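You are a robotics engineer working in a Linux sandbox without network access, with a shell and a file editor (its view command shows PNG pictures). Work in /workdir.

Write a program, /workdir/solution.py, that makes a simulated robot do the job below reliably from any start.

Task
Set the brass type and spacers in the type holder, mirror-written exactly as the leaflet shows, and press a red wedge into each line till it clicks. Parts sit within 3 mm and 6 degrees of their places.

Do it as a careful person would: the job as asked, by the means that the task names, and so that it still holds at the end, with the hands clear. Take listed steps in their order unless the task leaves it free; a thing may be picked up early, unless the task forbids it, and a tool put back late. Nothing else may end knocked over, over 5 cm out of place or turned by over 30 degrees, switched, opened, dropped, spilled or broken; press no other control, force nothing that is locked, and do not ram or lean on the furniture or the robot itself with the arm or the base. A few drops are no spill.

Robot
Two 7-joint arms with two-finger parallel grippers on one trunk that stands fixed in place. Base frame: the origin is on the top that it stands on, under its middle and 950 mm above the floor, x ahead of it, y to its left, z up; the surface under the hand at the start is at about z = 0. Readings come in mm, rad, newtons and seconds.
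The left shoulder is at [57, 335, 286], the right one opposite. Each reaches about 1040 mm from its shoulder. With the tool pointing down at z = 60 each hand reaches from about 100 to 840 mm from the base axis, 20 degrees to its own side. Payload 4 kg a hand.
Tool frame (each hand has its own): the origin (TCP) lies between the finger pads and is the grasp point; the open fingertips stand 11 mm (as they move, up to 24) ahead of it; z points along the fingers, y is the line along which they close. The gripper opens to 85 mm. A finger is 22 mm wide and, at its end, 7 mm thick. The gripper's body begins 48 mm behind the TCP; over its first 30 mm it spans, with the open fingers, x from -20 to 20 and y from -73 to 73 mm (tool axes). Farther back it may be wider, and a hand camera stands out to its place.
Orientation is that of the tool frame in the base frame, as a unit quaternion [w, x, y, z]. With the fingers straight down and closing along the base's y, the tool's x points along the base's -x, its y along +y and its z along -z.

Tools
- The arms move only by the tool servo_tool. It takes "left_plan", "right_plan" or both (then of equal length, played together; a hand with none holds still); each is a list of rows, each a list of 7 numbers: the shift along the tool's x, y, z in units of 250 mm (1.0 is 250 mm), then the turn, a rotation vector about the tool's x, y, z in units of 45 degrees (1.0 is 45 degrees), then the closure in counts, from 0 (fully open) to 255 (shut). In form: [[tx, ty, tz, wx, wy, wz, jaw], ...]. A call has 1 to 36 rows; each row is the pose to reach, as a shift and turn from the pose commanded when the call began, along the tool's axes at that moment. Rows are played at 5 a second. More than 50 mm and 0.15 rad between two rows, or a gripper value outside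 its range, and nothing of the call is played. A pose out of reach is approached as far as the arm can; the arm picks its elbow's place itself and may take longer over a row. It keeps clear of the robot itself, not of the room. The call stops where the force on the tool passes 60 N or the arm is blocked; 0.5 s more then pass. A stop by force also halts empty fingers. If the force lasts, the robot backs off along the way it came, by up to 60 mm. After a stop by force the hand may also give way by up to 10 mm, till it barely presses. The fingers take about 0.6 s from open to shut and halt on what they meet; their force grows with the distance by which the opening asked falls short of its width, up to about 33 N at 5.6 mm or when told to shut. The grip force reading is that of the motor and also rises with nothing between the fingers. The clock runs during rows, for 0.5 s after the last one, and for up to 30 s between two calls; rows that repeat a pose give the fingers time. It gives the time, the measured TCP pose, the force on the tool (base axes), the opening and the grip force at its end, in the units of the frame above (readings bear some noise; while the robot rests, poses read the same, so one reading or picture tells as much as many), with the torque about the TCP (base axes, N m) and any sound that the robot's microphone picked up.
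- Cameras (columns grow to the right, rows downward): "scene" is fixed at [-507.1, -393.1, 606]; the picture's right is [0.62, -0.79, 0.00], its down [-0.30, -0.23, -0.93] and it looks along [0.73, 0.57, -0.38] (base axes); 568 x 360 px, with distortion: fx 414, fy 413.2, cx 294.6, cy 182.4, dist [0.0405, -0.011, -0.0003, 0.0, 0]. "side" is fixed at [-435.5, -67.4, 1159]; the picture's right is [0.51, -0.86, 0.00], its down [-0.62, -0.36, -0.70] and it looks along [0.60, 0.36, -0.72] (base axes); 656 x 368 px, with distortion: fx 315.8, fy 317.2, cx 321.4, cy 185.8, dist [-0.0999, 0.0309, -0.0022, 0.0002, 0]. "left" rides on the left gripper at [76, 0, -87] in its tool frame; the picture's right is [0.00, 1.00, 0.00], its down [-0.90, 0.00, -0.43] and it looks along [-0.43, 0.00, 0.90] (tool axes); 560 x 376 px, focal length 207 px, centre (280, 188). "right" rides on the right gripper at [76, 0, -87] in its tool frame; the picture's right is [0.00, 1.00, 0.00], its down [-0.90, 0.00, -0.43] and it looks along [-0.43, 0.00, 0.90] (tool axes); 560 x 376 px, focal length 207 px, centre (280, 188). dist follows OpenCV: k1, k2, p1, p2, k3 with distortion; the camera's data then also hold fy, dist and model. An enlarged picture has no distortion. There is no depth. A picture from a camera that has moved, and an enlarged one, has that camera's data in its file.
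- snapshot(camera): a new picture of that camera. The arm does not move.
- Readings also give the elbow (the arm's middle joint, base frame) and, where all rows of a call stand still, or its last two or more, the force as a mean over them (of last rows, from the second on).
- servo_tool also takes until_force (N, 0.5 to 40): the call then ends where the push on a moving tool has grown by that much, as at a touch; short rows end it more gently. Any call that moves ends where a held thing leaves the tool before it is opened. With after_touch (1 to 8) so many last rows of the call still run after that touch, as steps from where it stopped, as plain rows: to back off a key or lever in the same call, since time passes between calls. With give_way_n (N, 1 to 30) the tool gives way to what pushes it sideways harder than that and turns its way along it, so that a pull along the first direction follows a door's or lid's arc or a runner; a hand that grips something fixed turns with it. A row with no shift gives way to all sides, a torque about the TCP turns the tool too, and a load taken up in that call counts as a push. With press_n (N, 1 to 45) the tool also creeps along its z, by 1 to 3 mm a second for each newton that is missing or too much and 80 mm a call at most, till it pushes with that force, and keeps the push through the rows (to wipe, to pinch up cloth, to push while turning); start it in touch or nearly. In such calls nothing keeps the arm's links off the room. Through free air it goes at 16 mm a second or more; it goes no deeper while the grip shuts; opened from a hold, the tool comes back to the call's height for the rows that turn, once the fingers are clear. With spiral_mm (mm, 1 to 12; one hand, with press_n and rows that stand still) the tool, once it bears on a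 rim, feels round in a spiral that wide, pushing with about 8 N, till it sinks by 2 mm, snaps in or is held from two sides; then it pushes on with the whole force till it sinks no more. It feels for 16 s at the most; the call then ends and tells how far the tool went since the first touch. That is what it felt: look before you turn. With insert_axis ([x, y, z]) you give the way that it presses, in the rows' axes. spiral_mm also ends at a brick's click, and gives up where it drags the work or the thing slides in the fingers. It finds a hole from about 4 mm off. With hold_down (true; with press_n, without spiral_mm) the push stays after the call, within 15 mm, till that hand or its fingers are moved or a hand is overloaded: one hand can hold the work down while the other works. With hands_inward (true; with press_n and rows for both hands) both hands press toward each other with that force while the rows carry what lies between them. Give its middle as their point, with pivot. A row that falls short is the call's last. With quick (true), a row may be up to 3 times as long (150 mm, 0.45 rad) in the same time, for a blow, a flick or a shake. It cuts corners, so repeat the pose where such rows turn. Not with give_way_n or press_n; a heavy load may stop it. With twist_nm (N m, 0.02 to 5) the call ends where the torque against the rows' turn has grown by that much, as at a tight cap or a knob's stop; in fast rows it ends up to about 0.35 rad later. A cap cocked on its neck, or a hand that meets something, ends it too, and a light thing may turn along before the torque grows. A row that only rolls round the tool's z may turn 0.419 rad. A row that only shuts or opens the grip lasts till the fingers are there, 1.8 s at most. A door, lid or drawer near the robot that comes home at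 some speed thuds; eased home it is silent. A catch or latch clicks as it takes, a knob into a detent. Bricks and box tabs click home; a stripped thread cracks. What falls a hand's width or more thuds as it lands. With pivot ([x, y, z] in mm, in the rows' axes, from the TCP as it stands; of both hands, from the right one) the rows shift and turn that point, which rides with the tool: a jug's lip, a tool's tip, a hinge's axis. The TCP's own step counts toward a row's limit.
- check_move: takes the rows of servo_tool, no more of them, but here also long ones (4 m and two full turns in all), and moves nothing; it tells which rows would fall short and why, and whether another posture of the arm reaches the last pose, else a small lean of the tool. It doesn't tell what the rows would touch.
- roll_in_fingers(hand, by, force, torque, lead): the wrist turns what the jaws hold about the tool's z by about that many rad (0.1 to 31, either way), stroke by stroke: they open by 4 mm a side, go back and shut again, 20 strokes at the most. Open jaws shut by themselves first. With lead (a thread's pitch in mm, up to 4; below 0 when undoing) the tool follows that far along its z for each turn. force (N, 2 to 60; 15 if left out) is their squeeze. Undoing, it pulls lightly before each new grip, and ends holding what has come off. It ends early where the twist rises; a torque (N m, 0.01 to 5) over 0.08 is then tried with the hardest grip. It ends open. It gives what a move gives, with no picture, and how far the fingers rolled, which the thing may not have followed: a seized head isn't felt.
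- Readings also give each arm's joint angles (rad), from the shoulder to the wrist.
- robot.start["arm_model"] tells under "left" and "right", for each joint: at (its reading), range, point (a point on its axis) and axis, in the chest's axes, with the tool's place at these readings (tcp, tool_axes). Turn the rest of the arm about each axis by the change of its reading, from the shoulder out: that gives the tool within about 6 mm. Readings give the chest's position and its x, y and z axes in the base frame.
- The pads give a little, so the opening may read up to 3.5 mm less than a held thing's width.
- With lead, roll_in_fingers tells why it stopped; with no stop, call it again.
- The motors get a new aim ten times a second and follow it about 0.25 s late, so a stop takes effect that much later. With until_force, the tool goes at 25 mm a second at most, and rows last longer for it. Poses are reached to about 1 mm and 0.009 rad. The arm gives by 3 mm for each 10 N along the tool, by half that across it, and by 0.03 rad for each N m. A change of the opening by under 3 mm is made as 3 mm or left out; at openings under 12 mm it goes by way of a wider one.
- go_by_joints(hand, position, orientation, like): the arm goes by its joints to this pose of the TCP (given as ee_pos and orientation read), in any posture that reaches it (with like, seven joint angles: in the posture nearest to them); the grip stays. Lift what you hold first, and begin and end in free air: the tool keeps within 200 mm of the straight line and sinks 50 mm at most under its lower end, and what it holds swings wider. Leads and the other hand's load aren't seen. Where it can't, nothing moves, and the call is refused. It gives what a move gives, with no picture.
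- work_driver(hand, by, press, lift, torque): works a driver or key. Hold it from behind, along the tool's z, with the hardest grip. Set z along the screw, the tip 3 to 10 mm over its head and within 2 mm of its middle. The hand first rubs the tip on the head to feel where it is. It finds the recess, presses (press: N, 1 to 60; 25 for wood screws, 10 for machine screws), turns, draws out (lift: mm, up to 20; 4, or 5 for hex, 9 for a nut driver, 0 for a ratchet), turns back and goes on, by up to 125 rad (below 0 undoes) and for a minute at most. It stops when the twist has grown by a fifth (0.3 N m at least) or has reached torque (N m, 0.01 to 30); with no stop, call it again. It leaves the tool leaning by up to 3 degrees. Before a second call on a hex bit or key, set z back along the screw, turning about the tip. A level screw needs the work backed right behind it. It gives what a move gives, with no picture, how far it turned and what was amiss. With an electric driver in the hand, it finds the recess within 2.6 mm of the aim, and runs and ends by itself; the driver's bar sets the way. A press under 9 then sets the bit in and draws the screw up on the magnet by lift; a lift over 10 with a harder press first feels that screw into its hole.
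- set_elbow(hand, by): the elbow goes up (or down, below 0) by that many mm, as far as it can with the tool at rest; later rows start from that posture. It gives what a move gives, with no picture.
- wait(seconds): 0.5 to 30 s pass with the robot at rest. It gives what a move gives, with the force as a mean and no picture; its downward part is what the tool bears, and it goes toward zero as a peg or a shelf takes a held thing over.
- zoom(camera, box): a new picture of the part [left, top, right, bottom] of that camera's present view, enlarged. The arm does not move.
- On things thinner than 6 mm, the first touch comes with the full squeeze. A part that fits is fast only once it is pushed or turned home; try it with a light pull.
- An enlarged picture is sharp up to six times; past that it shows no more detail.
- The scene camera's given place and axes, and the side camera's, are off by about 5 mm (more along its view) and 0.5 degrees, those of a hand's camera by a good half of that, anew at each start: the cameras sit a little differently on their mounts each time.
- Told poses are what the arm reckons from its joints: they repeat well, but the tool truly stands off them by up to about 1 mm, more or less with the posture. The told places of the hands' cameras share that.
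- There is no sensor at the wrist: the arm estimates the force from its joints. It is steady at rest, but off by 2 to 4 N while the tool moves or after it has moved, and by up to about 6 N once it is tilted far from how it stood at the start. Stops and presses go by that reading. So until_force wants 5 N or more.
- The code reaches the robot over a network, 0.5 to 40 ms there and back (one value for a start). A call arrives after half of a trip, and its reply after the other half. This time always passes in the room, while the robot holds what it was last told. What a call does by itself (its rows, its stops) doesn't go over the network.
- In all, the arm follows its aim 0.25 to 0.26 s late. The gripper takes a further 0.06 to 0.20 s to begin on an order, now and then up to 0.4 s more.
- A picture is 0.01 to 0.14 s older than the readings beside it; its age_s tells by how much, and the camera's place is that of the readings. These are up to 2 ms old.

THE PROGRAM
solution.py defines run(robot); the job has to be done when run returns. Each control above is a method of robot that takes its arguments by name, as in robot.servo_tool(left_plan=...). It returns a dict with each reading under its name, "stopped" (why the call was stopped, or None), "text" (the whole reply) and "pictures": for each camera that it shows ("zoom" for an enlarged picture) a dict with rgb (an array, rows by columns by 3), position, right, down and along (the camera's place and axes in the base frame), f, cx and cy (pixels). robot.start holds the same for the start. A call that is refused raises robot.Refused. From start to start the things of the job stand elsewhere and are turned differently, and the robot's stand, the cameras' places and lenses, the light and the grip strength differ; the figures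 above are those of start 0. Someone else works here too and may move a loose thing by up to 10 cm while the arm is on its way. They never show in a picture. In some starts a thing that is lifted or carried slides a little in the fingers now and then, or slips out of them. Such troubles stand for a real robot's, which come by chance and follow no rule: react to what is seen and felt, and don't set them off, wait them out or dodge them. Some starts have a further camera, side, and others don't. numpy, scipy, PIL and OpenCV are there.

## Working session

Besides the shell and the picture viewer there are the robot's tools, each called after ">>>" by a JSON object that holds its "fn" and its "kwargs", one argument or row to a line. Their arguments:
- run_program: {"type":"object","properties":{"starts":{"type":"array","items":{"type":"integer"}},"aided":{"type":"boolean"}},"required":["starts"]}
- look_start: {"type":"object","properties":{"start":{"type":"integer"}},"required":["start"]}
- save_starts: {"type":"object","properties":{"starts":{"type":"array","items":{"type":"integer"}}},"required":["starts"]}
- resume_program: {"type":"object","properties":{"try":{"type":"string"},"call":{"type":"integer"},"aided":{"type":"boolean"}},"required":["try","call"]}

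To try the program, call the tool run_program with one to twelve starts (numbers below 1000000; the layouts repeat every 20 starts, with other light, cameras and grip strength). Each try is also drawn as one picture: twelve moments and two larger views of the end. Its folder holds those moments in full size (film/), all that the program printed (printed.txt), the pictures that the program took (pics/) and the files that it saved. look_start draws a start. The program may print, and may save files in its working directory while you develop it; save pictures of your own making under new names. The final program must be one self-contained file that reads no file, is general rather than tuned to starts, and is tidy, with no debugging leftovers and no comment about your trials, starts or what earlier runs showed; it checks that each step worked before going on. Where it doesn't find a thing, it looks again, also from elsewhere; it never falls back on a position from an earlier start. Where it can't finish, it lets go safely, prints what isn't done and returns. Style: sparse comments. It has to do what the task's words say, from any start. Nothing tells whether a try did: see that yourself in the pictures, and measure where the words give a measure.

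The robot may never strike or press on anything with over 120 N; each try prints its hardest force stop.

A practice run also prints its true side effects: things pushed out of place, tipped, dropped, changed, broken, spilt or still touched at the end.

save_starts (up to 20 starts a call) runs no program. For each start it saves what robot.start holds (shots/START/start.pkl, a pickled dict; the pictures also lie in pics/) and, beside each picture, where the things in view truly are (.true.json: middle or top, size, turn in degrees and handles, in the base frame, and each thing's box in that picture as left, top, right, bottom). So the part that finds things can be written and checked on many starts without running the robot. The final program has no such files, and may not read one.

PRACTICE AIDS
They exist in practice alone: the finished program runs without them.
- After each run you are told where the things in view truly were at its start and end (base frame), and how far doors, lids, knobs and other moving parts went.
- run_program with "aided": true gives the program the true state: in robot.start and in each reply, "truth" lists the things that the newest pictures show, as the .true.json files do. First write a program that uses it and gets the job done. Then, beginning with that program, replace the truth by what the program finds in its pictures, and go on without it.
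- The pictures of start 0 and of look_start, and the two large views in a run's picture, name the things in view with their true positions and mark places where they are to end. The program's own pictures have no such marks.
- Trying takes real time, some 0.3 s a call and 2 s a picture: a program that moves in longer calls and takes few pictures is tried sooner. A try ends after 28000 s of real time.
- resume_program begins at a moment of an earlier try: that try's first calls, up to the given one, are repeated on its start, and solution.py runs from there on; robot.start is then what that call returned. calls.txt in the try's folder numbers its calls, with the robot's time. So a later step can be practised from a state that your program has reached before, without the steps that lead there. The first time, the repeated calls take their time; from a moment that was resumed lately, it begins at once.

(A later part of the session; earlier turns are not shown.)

```bash
cd /workdir && grep -E "^\[3(6[0-9]|7[0-9]|8[0-9]|9[0-9]) " runs/022_start64/log.txt | cut -c1-170 | head -14; grep -A2 "CHANGED" a.txt b.txt | cut -c1-150; python fin.py; cp solution.py final_034.py; rm -rf dev_034; cp -r dev dev_034; md5sum solution.py; diff final_031.py solution.py
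```

```text
[362 1904] channel 0.74 0.68 [-0.18 -0.02  0.02] [-0.  0.  0.]
[362 1904]   still N 0.55 [0.35 0.04 0.  ] [ 0.   0.  -0.2]
[362 1923]   found I sc 70 m 0.67 at [279.1  91.5  25.2] up [ 0.9 -0.5 -0. ] lean 27 low 16.4 yaw 98
[371 1991]   examined thin sc 46 m 0.65 at [278.6  91.2  25.8] up [0.9 0.  0.4] lean 25 low 17.9 yaw -171 True
[379 2033]   first A sc 59 m 0.62 at [207.8 -54.9  10. ] up [ 1. -0.  0.] lean 0 low 0.9 yaw -24
[381 2063]   examined O sc 56 m 0.59 at [207.6 -54.9   9.2] up [ 1. -0.  0.] lean 1 low -0.2 yaw -24 True
[390 2099]   first S sc 55 m 0.61 at [ 197.6 -123.4   10.6] up [ 0. -1.  0.] lean 1 low -0.1 yaw 86
[392 2123]   examined S sc 66 m 0.62 at [ 197.6 -123.4   10.6] up [ 0. -1.  0.] lean 1 low -0.1 yaw 84 True
a.txt:CHANGED 022_start74/near0610.pkl 
a.txt-    old T     sc   28 m 0.47 at [154.8 -19.1   8.4] up [1. 0. 0.] lean 2 low 0.9 yaw -90 merit 27 
a.txt-    new R     sc   27 m 0.44 at [160.8 -18.9   9.3] up [ 1.  0. -0.] lean 2 low 0.2 yaw -90 merit 27
--
a.txt:CHANGED 020_start74/near0482.pkl 
a.txt-    old S     sc   18 m 0.47 at [155.6 -19.5   7.9] up [-1. -0. -0.] lean 2 low -0.3 yaw 180 merit 18 
a.txt-    new S     sc   23 m 0.46 at [155.4 -19.2   7.9] up [1. 0. 0.] lean 2 low -0.4 yaw -90 merit 23
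--
a.txt:CHANGED 020_start74/near0658.pkl 
a.txt-    old T     sc   18 m 0.38 at [161.3  80.7   8.2] up [-1.  0.  0.] lean 1 low 0.9 yaw -0 merit 17 
a.txt-    new S     sc   18 m 0.45 at [161.6  80.9   9.5] up [ 1.   0.1 -0. ] lean 5 low 0.5 yaw -90 merit 18
--
a.txt:CHANGED 020_start74/near0187.pkl 
a.txt-    old R     sc   73 m 0.74 at [322.2 188.6  29.4] up [ 0.8 -0.6 -0. ] lean 35 low 16.3 yaw -91 merit 73 
a.txt-    new R     sc   74 m 0.75 at [322.2 188.6  29.3] up [ 0.8 -0.6  0. ] lean 35 low 16.2 yaw -91 merit 74
a.txt:CHANGED 020_start74/near0187.pkl 
a.txt-    old R     sc   73 m 0.74 at [322.2 188.6  29.4] up [ 0.8 -0.6 -0. ] lean 35 low 16.3 yaw -91 merit 73 
a.txt-    new R     sc   74 m 0.75 at [322.2 188.6  29.3] up [ 0.8 -0.6  0. ] lean 35 low 16.2 yaw -91 merit 74
a.txt:CHANGED 020_start74/near0187.pkl 
a.txt-    old R     sc   73 m 0.75 at [322.2 188.6  29.4] up [ 0.8 -0.6 -0. ] lean 35 low 16.3 yaw -91 merit 73 
a.txt-    new R     sc   74 m 0.75 at [322.2 188.6  29.3] up [ 0.8 -0.6  0. ] lean 35 low 16.2 yaw -91 merit 74
--
b.txt:CHANGED 020_start74/near0109.pkl 
b.txt-    old S     sc   18 m 0.47 at [155.3 -19.5   7.7] up [ 1.  0. -0.] lean 2 low -0.5 yaw -0 merit 18 
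b.txt-    new R     sc   23 m 0.42 at [160.9 -19.1   8.9] up [ 1.  0. -0.] lean 2 low -0.1 yaw -90 merit 23
1863 solution.py
8683dde1fc6ac4a04912f97349925188  solution.py
646,652c646,647
< def tumbled_piece(views, spot, known, screens):
<     """A piece that lies near the spot at any slant."""
<     views = sorted((view for view in views if view.sees(spot)), key=lambda view: view.pixel_size(spot))[:5]
<     colour = colour_at(views, spot + grid([-4, 0, 4], [-4, 0, 4]).reshape(-1, 3))
<     blanks = {"red": BLANKS[:1], "grey": BLANKS[1:3]}.get(colour, BLANKS[2:]) if len(views) > 1 else []
<     blocks = [Piece(blank, pose).fit(views, (2.5, 1.8, 1.2, 0.8), screens)
<               for blank in blanks for pose in hunt(views, blank, spot, known)]
---
> def piece_like(blocks, views, screens):
>     """The best piece in the place of one of these blank boxes."""
654c649
<     for block in sorted(blocks, key=lambda block: -merit(block, screens))[:2]:
---
>     for block in blocks:
665a661,679
> def blocks_near(spot, blanks, views, known, screens):
>     """Blank boxes fitted to what lies near the spot, best first."""
>     blocks = [Piece(blank, pose).fit(views, (2.5, 1.8, 1.2, 0.8), screens)
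>               for blank in blanks for pose in hunt(views, blank, spot, known)]
>     return sorted(blocks, key=lambda block: -merit(block, screens))
> 
> 
> def tumbled_piece(views, spot, known, screens):
>     """A piece that lies near the spot at any slant."""
>     views = sorted((view for view in views if view.sees(spot)), key=lambda view: view.pixel_size(spot))[:5]
>     colour = colour_at(views, spot + grid([-4, 0, 4], [-4, 0, 4]).reshape(-1, 3))
>     blanks = {"red": BLANKS[:1], "grey": BLANKS[1:3]}.get(colour, BLANKS[2:]) if len(views) > 1 else []
>     blocks = blocks_near(spot, blanks, views, known, screens)
>     brass = [block for block in blocks[2:] if block.shape.colour == "brass"]
>     # A letter's blank box can fit worse than a spacer's, so the brass boxes get a hearing of their own.
>     piece, letter = (piece_like(group, views, screens) for group in (blocks[:2], brass[:2]))
>     return letter if letter and merit(letter, screens) > max(30, merit(piece, screens) if piece else 0) else piece
> 
> 
1438a1453,1456
>     def scan_closely(self, spot):
>         top = self.top_near(spot, 15)
>         return self.scan(spot, (34, 28), self.LOOK_HEIGHT + top - 37, 65, top)
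> 
1490,1491c1508
<         top = self.top_near(spot, 15)
<         views = self.scan(spot, (34, 28), self.LOOK_HEIGHT + top - 37, 65, top)
---
>         views, top = self.scan_closely(spot), self.top_near(spot, 15)
1508a1526,1530
>     def surplus(self):
>         """The pieces that may have been misread, since there are too many of their name."""
>         counts = Counter(piece.name for piece in self.scene.loose + self.forme.pieces if piece.sure)
>         return [p for p in self.scene.loose if p.sure and counts[p.name] > STOCK[p.name] and not (p.standing and p.shape.glyph)]
> 
1510,1514c1532,1535
<         """A lying letter of about this width that was taken for one of which there are too many."""
<         counts, shape = Counter(piece.name for piece in self.scene.loose + self.forme.pieces if piece.sure), SHAPES[name]
<         for piece in sorted(self.scene.loose, key=lambda p: not self.just_handled(p)):
<             if (piece.sure and shape.glyph and piece.shape.glyph and not piece.standing
<                     and counts[piece.name] > STOCK[piece.name] and abs(piece.shape.half[0] - shape.half[0]) < 1.3):
---
>         """A surplus letter of about this width."""
>         shape = SHAPES[name]
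>         for piece in sorted(self.surplus(), key=lambda p: not self.just_handled(p)):
>             if shape.glyph and piece.shape.glyph and abs(piece.shape.half[0] - shape.half[0]) < 1.3:
1517a1539,1553
>     def reconsider(self, name):
>         """Looks at the surplus pieces again, for one that has the size and colour of this name."""
>         holder, shape, rivals = self.scene.holder, SHAPES[name], []
>         blank = Shape("blank", shape.colour, *2 * shape.half[::2])
>         for piece in self.surplus():
>             views = self.scan_closely(piece.pose.p)
>             rival = best_of(blocks_near(piece.pose.p, [blank], views, [holder], holder.boxes), views, holder.boxes)
>             if rival and rival.score > max(28, piece.score - 15) and (rival.name == name or not rival.standing):
>                 rivals.append((rival.score - piece.score, piece, rival.pose))
>         if not rivals:
>             raise GiveUp(f"no {name} was found")
>         _, piece, pose = max(rivals, key=lambda rival: rival[0])
>         piece.shape, piece.pose = shape, pose
>         return piece
> 
1544c1580
<         raise GiveUp(f"no {name} was found")
---
>         return self.reconsider(name)
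```

```bash
cd /workdir && md5sum solution.py final_034.py final_031.py && wc solution.py && python -c "import ast;ast.parse(open('solution.py').read())" && ls runs | tail -5
```

```text
8683dde1fc6ac4a04912f97349925188  solution.py
8683dde1fc6ac4a04912f97349925188  final_034.py
1a06dfb68f0eda04b46aa1642c37e257  final_031.py
 1863 11969 96752 solution.py
033_start144
033_start150
033_start153
033_start155
033_start158
```

>>> {"fn": "run_program", "kwargs": {
  "starts": [155,146,147,175,162,169]
}}

```text
start 155: the program ran to its end; ended at 861 s after 587 calls; force stops 0; side effects: none; picture: runs/034_start155/film.png
truly, at the start (base frame, mm): type holder middle [350.0, 190.0, 13.0], turned -90.0 degrees; brass letter u middle [351.0, -45.0, 21.0], turned -90.0 degrees; brass letter r middle [398.0, -165.0, 21.0], turned -90.0 degrees; brass letter b middle [452.0, 29.0, 21.0], turned -45.0 degrees; brass letter a middle [393.0, 28.0, 21.0], turned 169.0 degrees; brass letter n middle [399.0, -5.0, 21.0], turned -90.0 degrees; brass letter i middle [400.0, 74.0, 12.0], turned 136.0 degrees; brass letter s middle [263.0, 12.0, 15.0], turned 73.0 degrees; brass letter m middle [295.0, -159.0, 21.0], turned 107.0 degrees; brass letter o middle [398.0, -45.0, 21.0], turned -90.0 degrees; wide spacer middle [351.0, -165.0, 19.0], turned -90.0 degrees; brass letter t middle [250.0, -56.0, 11.0], turned 62.0 degrees; brass letter o middle [398.0, -85.0, 21.0], turned -90.0 degrees; brass letter m middle [309.0, -5.0, 21.0], turned -87.0 degrees; brass letter o middle [399.0, -125.0, 21.0], turned -90.0 degrees; thin spacer middle [355.0, 44.0, 19.0], turned 119.0 degrees
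truly, at the end (base frame, mm): type holder middle [350.0, 190.0, 13.0], turned -90.0 degrees; brass letter u middle [374.0, 118.0, 28.0], turned -90.0 degrees; brass letter r middle [374.0, 134.0, 28.0], turned -90.0 degrees; brass letter b middle [374.0, 152.0, 28.0], turned -90.0 degrees; brass letter a middle [374.0, 169.0, 28.0], turned -90.0 degrees; brass letter n middle [374.0, 185.0, 28.0], turned -90.0 degrees; brass letter i middle [374.0, 197.0, 28.0], turned 90.0 degrees; brass letter s middle [374.0, 210.0, 28.0], turned -90.0 degrees; brass letter m middle [326.0, 179.0, 28.0], turned -90.0 degrees; brass letter o middle [326.0, 198.0, 28.0], turned -90.0 degrees; wide spacer middle [326.0, 242.0, 26.0], turned -90.0 degrees; brass letter t middle [326.0, 144.0, 28.0], turned -90.0 degrees; brass letter o middle [326.0, 160.0, 28.0], turned -90.0 degrees; brass letter m middle [374.0, 227.0, 28.0], turned -90.0 degrees; brass letter o middle [374.0, 246.0, 28.0], turned -90.0 degrees; thin spacer middle [326.0, 212.0, 26.0], turned 90.0 degrees
Both lines are set and their wedges have clicked.

start 146: the program ran to its end; ended at 656 s after 463 calls; force stops 0; side effects: none; picture: runs/034_start146/film.png
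truly, at the start (base frame, mm): type holder middle [316.0, 243.0, 13.0], turned -95.0 degrees; brass letter u middle [217.0, 63.0, 12.0], turned -2.0 degrees; brass letter r middle [348.0, -115.0, 21.0], turned -90.0 degrees; brass letter b middle [353.0, 120.0, 12.0], turned 104.0 degrees; brass letter a middle [396.0, 85.0, 21.0], turned -90.0 degrees; brass letter n middle [382.0, 39.0, 21.0], turned -177.0 degrees; brass letter i middle [395.0, -35.0, 21.0], turned -90.0 degrees; brass letter s middle [315.0, -2.0, 21.0], turned -178.0 degrees; brass letter m middle [395.0, -115.0, 21.0], turned -90.0 degrees; brass letter o middle [348.0, 5.0, 21.0], turned -90.0 degrees; wide spacer middle [253.0, -119.0, 19.0], turned -85.0 degrees; brass letter t middle [302.0, 45.0, 21.0], turned -90.0 degrees; brass letter o middle [348.0, -35.0, 21.0], turned -90.0 degrees; brass letter m middle [349.0, 85.0, 21.0], turned -90.0 degrees; brass letter o middle [264.0, 13.0, 21.0], turned 86.0 degrees; thin spacer middle [401.0, 134.0, 10.0], turned -161.0 degrees
truly, at the end (base frame, mm): type holder middle [316.0, 243.0, 13.0], turned -95.0 degrees; brass letter u middle [333.0, 169.0, 28.0], turned -95.0 degrees; brass letter r middle [335.0, 186.0, 28.0], turned -95.0 degrees; brass letter b middle [336.0, 203.0, 28.0], turned -95.0 degrees; brass letter a middle [338.0, 220.0, 28.0], turned -95.0 degrees; brass letter n middle [339.0, 236.0, 28.0], turned 85.0 degrees; brass letter i middle [340.0, 248.0, 28.0], turned -95.0 degrees; brass letter s middle [341.0, 261.0, 28.0], turned -95.0 degrees; brass letter m middle [343.0, 278.0, 28.0], turned -95.0 degrees; brass letter o middle [292.0, 253.0, 28.0], turned -95.0 degrees; wide spacer middle [286.0, 178.0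, 26.0], turned -95.0 degrees; brass letter t middle [288.0, 199.0, 28.0], turned -95.0 degrees; brass letter o middle [289.0, 215.0, 28.0], turned -95.0 degrees; brass letter m middle [291.0, 234.0, 28.0], turned -95.0 degrees; brass letter o middle [344.0, 297.0, 28.0], turned 85.0 degrees; thin spacer middle [294.0, 266.0, 26.0], turned -95.0 degrees
Both lines are set and their wedges have clicked.

start 147: the program ran to its end; ended at 656 s after 436 calls; force stops 0; side effects: none; picture: runs/034_start147/film.png
truly, at the start (base frame, mm): type holder middle [348.0, 197.0, 13.0], turned -90.0 degrees; brass letter u middle [354.0, -55.0, 21.0], turned -40.0 degrees; brass letter r middle [462.0, -17.0, 21.0], turned -121.0 degrees; brass letter b middle [369.0, 28.0, 21.0], turned 97.0 degrees; brass letter a middle [438.0, 81.0, 12.0], turned -32.0 degrees; brass letter n middle [413.0, -14.0, 21.0], turned -94.0 degrees; brass letter i middle [319.0, -135.0, 21.0], turned -132.0 degrees; brass letter s middle [364.0, -124.0, 21.0], turned 155.0 degrees; brass letter m middle [448.0, -177.0, 21.0], turned -94.0 degrees; brass letter o middle [410.0, -53.0, 21.0], turned -94.0 degrees; wide spacer middle [355.0, -170.0, 19.0], turned -94.0 degrees; brass letter t middle [366.0, -10.0, 21.0], turned -94.0 degrees; brass letter o middle [407.0, -93.0, 21.0], turned -94.0 degrees; brass letter m middle [416.0, 26.0, 21.0], turned -94.0 degrees; brass letter o middle [405.0, -133.0, 21.0], turned -94.0 degrees; thin spacer middle [267.0, -26.0, 10.0], turned 163.0 degrees
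truly, at the end (base frame, mm): type holder middle [348.0, 197.0, 13.0], turned -90.0 degrees; brass letter u middle [372.0, 124.0, 28.0], turned -90.0 degrees; brass letter r middle [372.0, 141.0, 28.0], turned -90.0 degrees; brass letter b middle [372.0, 158.0, 28.0], turned -90.0 degrees; brass letter a middle [372.0, 176.0, 28.0], turned -90.0 degrees; brass letter n middle [372.0, 192.0, 28.0], turned -90.0 degrees; brass letter i middle [372.0, 204.0, 28.0], turned 90.0 degrees; brass letter s middle [372.0, 217.0, 28.0], turned -90.0 degrees; brass letter m middle [324.0, 186.0, 28.0], turned -90.0 degrees; brass letter o middle [324.0, 205.0, 28.0], turned -90.0 degrees; wide spacer middle [324.0, 130.0, 26.0], turned -90.0 degrees; brass letter t middle [324.0, 151.0, 28.0], turned -90.0 degrees; brass letter o middle [324.0, 167.0, 28.0], turned -90.0 degrees; brass letter m middle [372.0, 234.0, 28.0], turned -90.0 degrees; brass letter o middle [372.0, 253.0, 28.0], turned -90.0 degrees; thin spacer middle [324.0, 218.0, 26.0], turned 90.0 degrees
Trying again: the I slipped out of the fingers.
Both lines are set and their wedges have clicked.

start 175: the program ran to its end; ended at 1052 s after 672 calls; force stops 0; side effects: none; picture: runs/034_start175/film.png
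truly, at the start (base frame, mm): type holder middle [350.0, 190.0, 13.0], turned -90.0 degrees; brass letter u middle [351.0, -45.0, 21.0], turned -90.0 degrees; brass letter r middle [398.0, -165.0, 21.0], turned -90.0 degrees; brass letter b middle [452.0, 29.0, 21.0], turned -45.0 degrees; brass letter a middle [393.0, 28.0, 21.0], turned 169.0 degrees; brass letter n middle [398.0, -5.0, 21.0], turned -90.0 degrees; brass letter i middle [400.0, 74.0, 12.0], turned 136.0 degrees; brass letter s middle [263.0, 12.0, 15.0], turned 73.0 degrees; brass letter m middle [295.0, -159.0, 21.0], turned 107.0 degrees; brass letter o middle [398.0, -45.0, 21.0], turned -90.0 degrees; wide spacer middle [351.0, -165.0, 19.0], turned -90.0 degrees; brass letter t middle [250.0, -56.0, 11.0], turned 62.0 degrees; brass letter o middle [398.0, -85.0, 21.0], turned -90.0 degrees; brass letter m middle [309.0, -5.0, 21.0], turned -87.0 degrees; brass letter o middle [398.0, -125.0, 21.0], turned -90.0 degrees; thin spacer middle [355.0, 44.0, 19.0], turned 119.0 degrees
truly, at the end (base frame, mm): type holder middle [350.0, 190.0, 13.0], turned -90.0 degrees; brass letter u middle [374.0, 118.0, 28.0], turned -90.0 degrees; brass letter r middle [374.0, 134.0, 28.0], turned -90.0 degrees; brass letter b middle [374.0, 151.0, 28.0], turned -90.0 degrees; brass letter a middle [374.0, 169.0, 28.0], turned -90.0 degrees; brass letter n middle [374.0, 185.0, 28.0], turned -90.0 degrees; brass letter i middle [374.0, 197.0, 28.0], turned 90.0 degrees; brass letter s middle [374.0, 210.0, 28.0], turned -90.0 degrees; brass letter m middle [374.0, 227.0, 28.0], turned -90.0 degrees; brass letter o middle [326.0, 160.0, 28.0], turned -90.0 degrees; wide spacer middle [326.0, 242.0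, 26.0], turned -90.0 degrees; brass letter t middle [326.0, 144.0, 28.0], turned -90.0 degrees; brass letter o middle [326.0, 198.0, 28.0], turned -90.0 degrees; brass letter m middle [326.0, 179.0, 28.0], turned -90.0 degrees; brass letter o middle [374.0, 246.0, 28.0], turned -90.0 degrees; thin spacer middle [326.0, 211.0, 26.0], turned 90.0 degrees
Trying again: the M slipped out of the fingers.
Trying again: the wedge is not where it was seen.
Both lines are set and their wedges have clicked.

start 162: the program ran to its end; ended at 1834 s after 906 calls; force stops 0; side effects: none; picture: runs/034_start162/film.png
truly, at the start (base frame, mm): type holder middle [368.0, 294.0, 13.0], turned -86.0 degrees; brass letter u middle [352.0, 55.0, 21.0], turned -90.0 degrees; brass letter r middle [398.0, -65.0, 21.0], turned -90.0 degrees; brass letter b middle [446.0, 95.0, 21.0], turned -90.0 degrees; brass letter a middle [446.0, 135.0, 21.0], turned -90.0 degrees; brass letter n middle [399.0, 95.0, 21.0], turned -90.0 degrees; brass letter i middle [310.0, -17.0, 21.0], turned -4.0 degrees; brass letter s middle [402.0, 59.0, 21.0], turned 64.0 degrees; brass letter m middle [445.0, -65.0, 21.0], turned -90.0 degrees; brass letter o middle [410.0, 134.0, 21.0], turned 12.0 degrees; wide spacer middle [351.0, -65.0, 19.0], turned -90.0 degrees; brass letter t middle [307.0, 176.0, 12.0], turned -92.0 degrees; brass letter o middle [313.0, -66.0, 21.0], turned -122.0 degrees; brass letter m middle [259.0, 161.0, 10.0], turned -45.0 degrees; brass letter o middle [398.0, -25.0, 21.0], turned -90.0 degrees; thin spacer middle [351.0, -25.0, 19.0], turned -90.0 degrees
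truly, at the end (base frame, mm): type holder middle [368.0, 294.0, 13.0], turned -86.0 degrees; brass letter u middle [397.0, 223.0, 28.0], turned -86.0 degrees; brass letter r middle [396.0, 240.0, 28.0], turned -86.0 degrees; brass letter b middle [395.0, 257.0, 28.0], turned -86.0 degrees; brass letter a middle [393.0, 275.0, 28.0], turned -86.0 degrees; brass letter n middle [392.0, 291.0, 28.0], turned -86.0 degrees; brass letter s middle [390.0, 315.0, 28.0], turned -86.0 degrees; brass letter m middle [389.0, 333.0, 28.0], turned -86.0 degrees; brass letter o middle [410.0, 134.0, 21.0], turned 12.0 degrees; wide spacer middle [351.0, -65.0, 19.0], turned -90.0 degrees; brass letter t middle [347.0, 246.0, 28.0], turned -86.0 degrees; brass letter o middle [388.0, 352.0, 28.0], turned 94.0 degrees; brass letter m middle [463.0, 334.0, 10.0], turned -75.0 degrees; brass letter o middle [346.0, 262.0, 28.0], turned -85.0 degrees; thin spacer middle [351.0, -25.0, 19.0], turned -90.0 degrees; brass figure two middle [447.0, 180.0, 12.0], turned -132.0 degrees
Trying again: the N slipped out of the fingers.
Trying again: the I slipped out of the fingers.
Not done: the M could not be set in line 2; line 2 still lacks M O thin 2 wide wedge

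start 169: the program ran to its end; ended at 1207 s after 737 calls; force stops 0; side effects: none; picture: runs/034_start169/film.png
truly, at the start (base frame, mm): type holder middle [365.0, 296.0, 13.0], turned -86.0 degrees; brass letter u middle [306.0, -65.0, 21.0], turned -50.0 degrees; brass letter r middle [359.0, -17.0, 21.0], turned 95.0 degrees; brass letter b middle [446.0, 95.0, 21.0], turned -90.0 degrees; brass letter a middle [446.0, 135.0, 21.0], turned -90.0 degrees; brass letter n middle [377.0, 184.0, 8.0], turned -5.0 degrees; brass letter i middle [362.0, -53.0, 21.0], turned 103.0 degrees; brass letter s middle [352.0, 135.0, 21.0], turned -90.0 degrees; brass letter m middle [445.0, -65.0, 21.0], turned -90.0 degrees; brass letter o middle [399.0, 55.0, 21.0], turned -90.0 degrees; wide spacer middle [422.0, 171.0, 10.0], turned 177.0 degrees; brass letter t middle [352.0, 95.0, 21.0], turned -90.0 degrees; brass letter o middle [399.0, 15.0, 21.0], turned -90.0 degrees; brass letter m middle [461.0, 171.0, 12.0], turned -113.0 degrees; brass letter o middle [400.0, -65.0, 21.0], turned -19.0 degrees; thin spacer middle [312.0, -16.0, 19.0], turned -127.0 degrees
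truly, at the end (base frame, mm): type holder middle [365.0, 296.0, 13.0], turned -86.0 degrees; brass letter u middle [393.0, 225.0, 28.0], turned -86.0 degrees; brass letter r middle [392.0, 242.0, 28.0], turned -86.0 degrees; brass letter b middle [391.0, 259.0, 28.0], turned -86.0 degrees; brass letter a middle [390.0, 277.0, 28.0], turned -86.0 degrees; brass letter n middle [389.0, 293.0, 28.0], turned -86.0 degrees; brass letter i middle [389.0, 305.0, 28.0], turned 94.0 degrees; brass letter s middle [388.0, 317.0, 28.0], turned -86.0 degrees; brass letter m middle [386.0, 335.0, 28.0], turned -86.0 degrees; brass letter o middle [341.0, 303.0, 28.0], turned -86.0 degrees; wide spacer middle [337.0, 347.0, 26.0], turned 94.0 degrees; brass letter t middle [344.0, 248.0, 28.0], turned -86.0 degrees; brass letter o middle [343.0, 265.0, 28.0], turned -86.0 degrees; brass letter m middle [342.0, 284.0, 28.0], turned -86.0 degrees; brass letter o middle [385.0, 354.0, 28.0], turned -86.0 degrees; thin spacer middle [340.0, 316.0, 26.0], turned -86.0 degrees
Trying again: the N slipped out of the fingers.
Trying again: the O slipped out of the fingers.
Trying again: the 2 slipped out of the fingers.
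Trying again: the wedge is not where it was seen.
Both lines are set and their wedges have clicked.
```

```bash
cd /workdir && cat runs/034_start162/printed.txt && tail -5 runs/034_start162/calls.txt && ls runs/034_start162/pics | wc -l && ls runs/034_start162/film
```

```text
Trying again: the N slipped out of the fingers.
Trying again: the I slipped out of the fingers.
Not done: the M could not be set in line 2; line 2 still lacks M O thin 2 wide wedge
902 1828.6 s servo_tool
903 1829.5 s servo_tool
904 1830.6 s servo_tool
905 1831.7 s servo_tool
906 1833.7 s servo_tool
502
00_0s.png
01_39s.png
02_111s.png
03_181s.png
04_268s.png
05_392s.png
06_543s.png
07_752s.png
08_1070s.png
09_1342s.png
10_1581s.png
11_1834s.png
```

View /workdir/runs/034_start162/film.png

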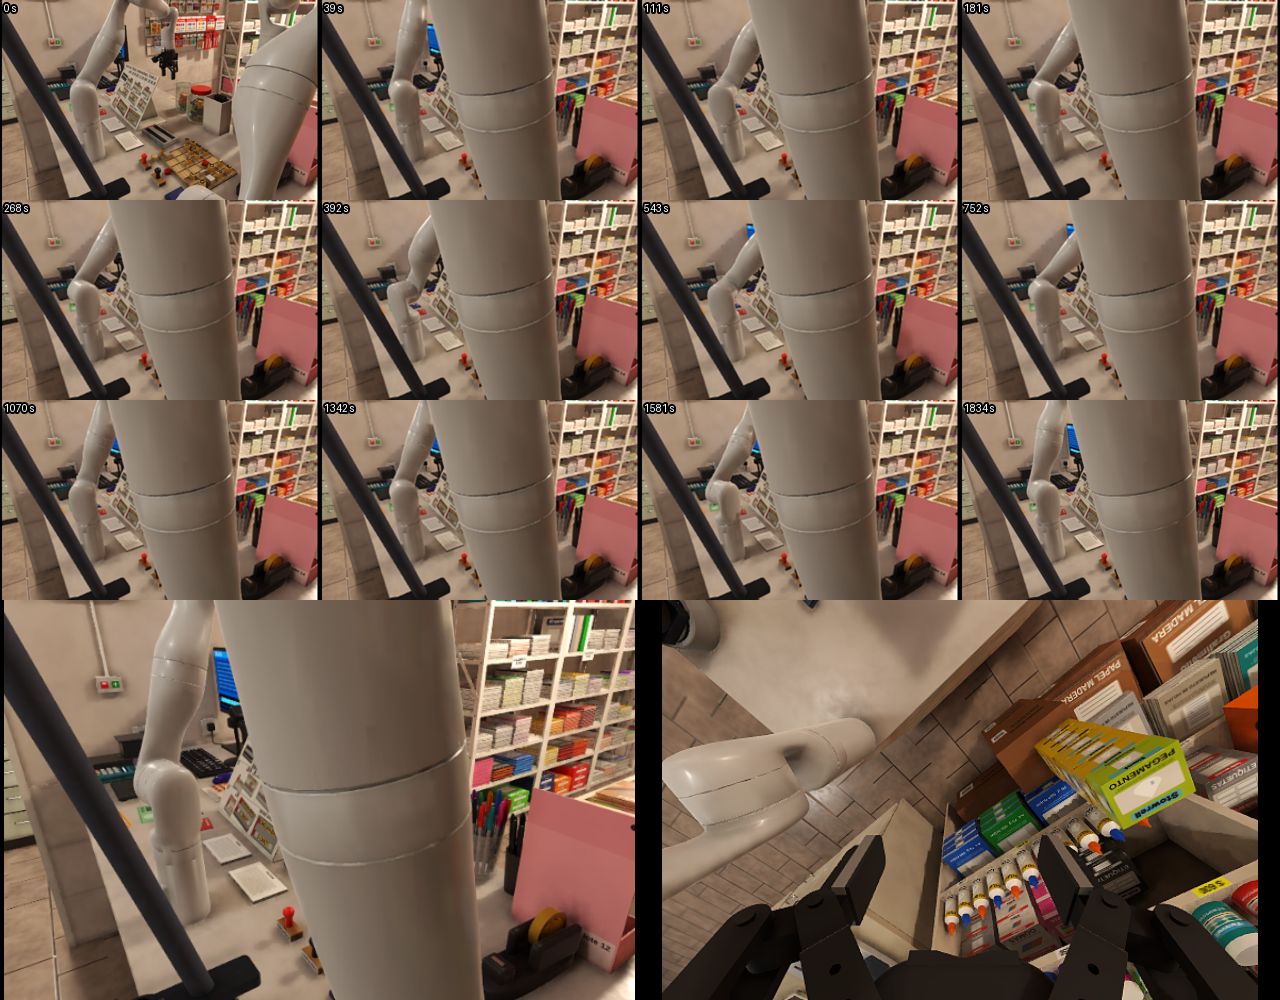

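```bash
cd /workdir && ls -la --time-style=full-iso runs | tail -8; ls runs/034_start162/pics | grep png | tr '\n' ' '; echo; cat runs/034_start162/calls.txt | awk '{print $1,$2,$4}' | tr '\n' ';' | cut -c1-200; ls runs/034_start162
```

```text
drwxr-xr-x   4 agent agent  4096 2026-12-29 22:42:05.463127090 +0000 033_start155
drwxr-xr-x   4 agent agent  4096 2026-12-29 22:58:09.215167740 +0000 033_start158
drwxr-xr-x   4 agent agent  4096 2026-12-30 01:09:05.511499105 +0000 034_start146
drwxr-xr-x   4 agent agent  4096 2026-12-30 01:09:17.023499591 +0000 034_start147
drwxr-xr-x   4 agent agent  4096 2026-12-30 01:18:53.083523888 +0000 034_start155
drwxr-xr-x   4 agent agent  4096 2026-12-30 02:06:18.807643916 +0000 034_start162
drwxr-xr-x   4 agent agent  4096 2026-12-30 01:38:11.223572737 +0000 034_start169
drwxr-xr-x   4 agent agent  4096 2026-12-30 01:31:21.367555450 +0000 034_start175
000_left.png 000_right.png 000_scene.png 000_side.png 008_zoom.png 011_zoom.png 013_zoom.png 016_zoom.png 018_zoom.png 021_zoom.png 023_zoom.png 026_zoom.png 028_zoom.png 032_zoom.png 034_zoom.png 036_zoom.png 038_zoom.png 041_zoom.png 043_zoom.png 045_zoom.png 047_zoom.png 050_zoom.png 052_zoom.png 054_zoom.png 056_zoom.png 059_zoom.png 061_zoom.png 063_zoom.png 065_zoom.png 068_zoom.png 070_zoom.png 072_zoom.png 074_zoom.png 077_zoom.png 084_zoom.png 090_zoom.png 094_zoom.png 101_zoom.png 103_zoom.png 110_zoom.png 113_zoom.png 120_zoom.png 128_zoom.png 130_zoom.png 134_zoom.png 136_zoom.png 138_zoom.png 145_zoom.png 151_zoom.png 154_zoom.png 160_zoom.png 167_zoom.png 169_zoom.png 176_zoom.png 183_zoom.png 185_zoom.png 189_zoom.png 191_zoom.png 193_zoom.png 204_zoom.png 206_zoom.png 208_zoom.png 210_zoom.png 212_zoom.png 214_zoom.png 217_zoom.png 223_zoom.png 229_zoom.png 232_zoom.png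 242_zoom.png 244_zoom.png 246_zoom.png 249_zoom.png 252_zoom.png 258_zoom.png 264_zoom.png 268_zoom.png 274_zoom.png 280_zoom.png 284_zoom.png 290_zoom.png 296_zoom.png 299_zoom.png 305_zoom.png 311_zoom.png 314_zoom.png 316_zoom.png 319_zoom.png 321_zoom.png 324_zoom.png 331_zoom.png 340_zoom.png 342_zoom.png 345_zoom.png 348_zoom.png 350_zoom.png 356_zoom.png 362_zoom.png 369_zoom.png 371_zoom.png 373_zoom.png 375_zoom.png 378_zoom.png 384_zoom.png 390_zoom.png 392_zoom.png 398_zoom.png 404_zoom.png 407_zoom.png 413_zoom.png 419_zoom.png 422_zoom.png 424_zoom.png 426_zoom.png 428_zoom.png 432_zoom.png 434_zoom.png 440_zoom.png 448_zoom.png 450_zoom.png 453_zoom.png 455_zoom.png 458_zoom.png 462_zoom.png 468_zoom.png 475_zoom.png 477_zoom.png 480_zoom.png 483_zoom.png 487_zoom.png 490_zoom.png 496_zoom.png 503_zoom.png 506_zoom.png 509_zoom.png 511_zoom.png 514_zoom.png 517_zoom.png 524_zoom.png 531_zoom.png 533_zoom.png 536_zoom.png 538_zoom.png 541_zoom.png 545_zoom.png 551_zoom.png 558_zoom.png 560_zoom.png 563_zoom.png 565_zoom.png 569_zoom.png 572_zoom.png 578_zoom.png 585_zoom.png 587_zoom.png 590_zoom.png 592_zoom.png 596_zoom.png 599_zoom.png 605_zoom.png 612_zoom.png 614_zoom.png 617_zoom.png 620_zoom.png 624_zoom.png 627_zoom.png 633_zoom.png 640_zoom.png 642_zoom.png 645_zoom.png 647_zoom.png 651_zoom.png 654_zoom.png 660_zoom.png 667_zoom.png 669_zoom.png 672_zoom.png 674_zoom.png 678_zoom.png 681_zoom.png 687_zoom.png 694_zoom.png 696_zoom.png 699_zoom.png 701_zoom.png 705_zoom.png 708_zoom.png 714_zoom.png 721_zoom.png 723_zoom.png 726_zoom.png 728_zoom.png 732_zoom.png 735_zoom.png 741_zoom.png 748_zoom.png 750_zoom.png 753_zoom.png 755_zoom.png 759_zoom.png 762_zoom.png 768_zoom.png 775_zoom.png 777_zoom.png 780_zoom.png 783_zoom.png 786_zoom.png 790_zoom.png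 796_zoom.png 803_zoom.png 805_zoom.png 808_zoom.png 810_zoom.png 813_zoom.png 816_zoom.png 822_zoom.png 830_zoom.png 832_zoom.png 835_zoom.png 837_zoom.png 840_zoom.png 843_zoom.png 849_zoom.png 856_zoom.png 858_zoom.png 862_zoom.png 864_zoom.png 867_zoom.png 870_zoom.png 876_zoom.png 883_zoom.png 885_zoom.png 888_zoom.png 891_zoom.png 895_zoom.png 898_zoom.png 904_zoom.png 911_zoom.png 913_zoom.png 916_zoom.png 918_zoom.png 921_zoom.png 925_zoom.png 931_zoom.png 938_zoom.png 940_zoom.png 943_zoom.png 945_zoom.png 948_zoom.png 951_zoom.png 957_zoom.png 
1 1.1 servo_tool;2 2.2 servo_tool;3 6.4 servo_tool;4 11.3 servo_tool;5 15.2 servo_tool;6 15.2 zoom;7 20.2 servo_tool;8 20.2 zoom;9 23.6 servo_tool;10 23.6 zoom;11 26.9 servo_tool;12 26.9 zoom;13 30.1 
calls.txt
film
film.png
pics
printed.txt
solution.py
```

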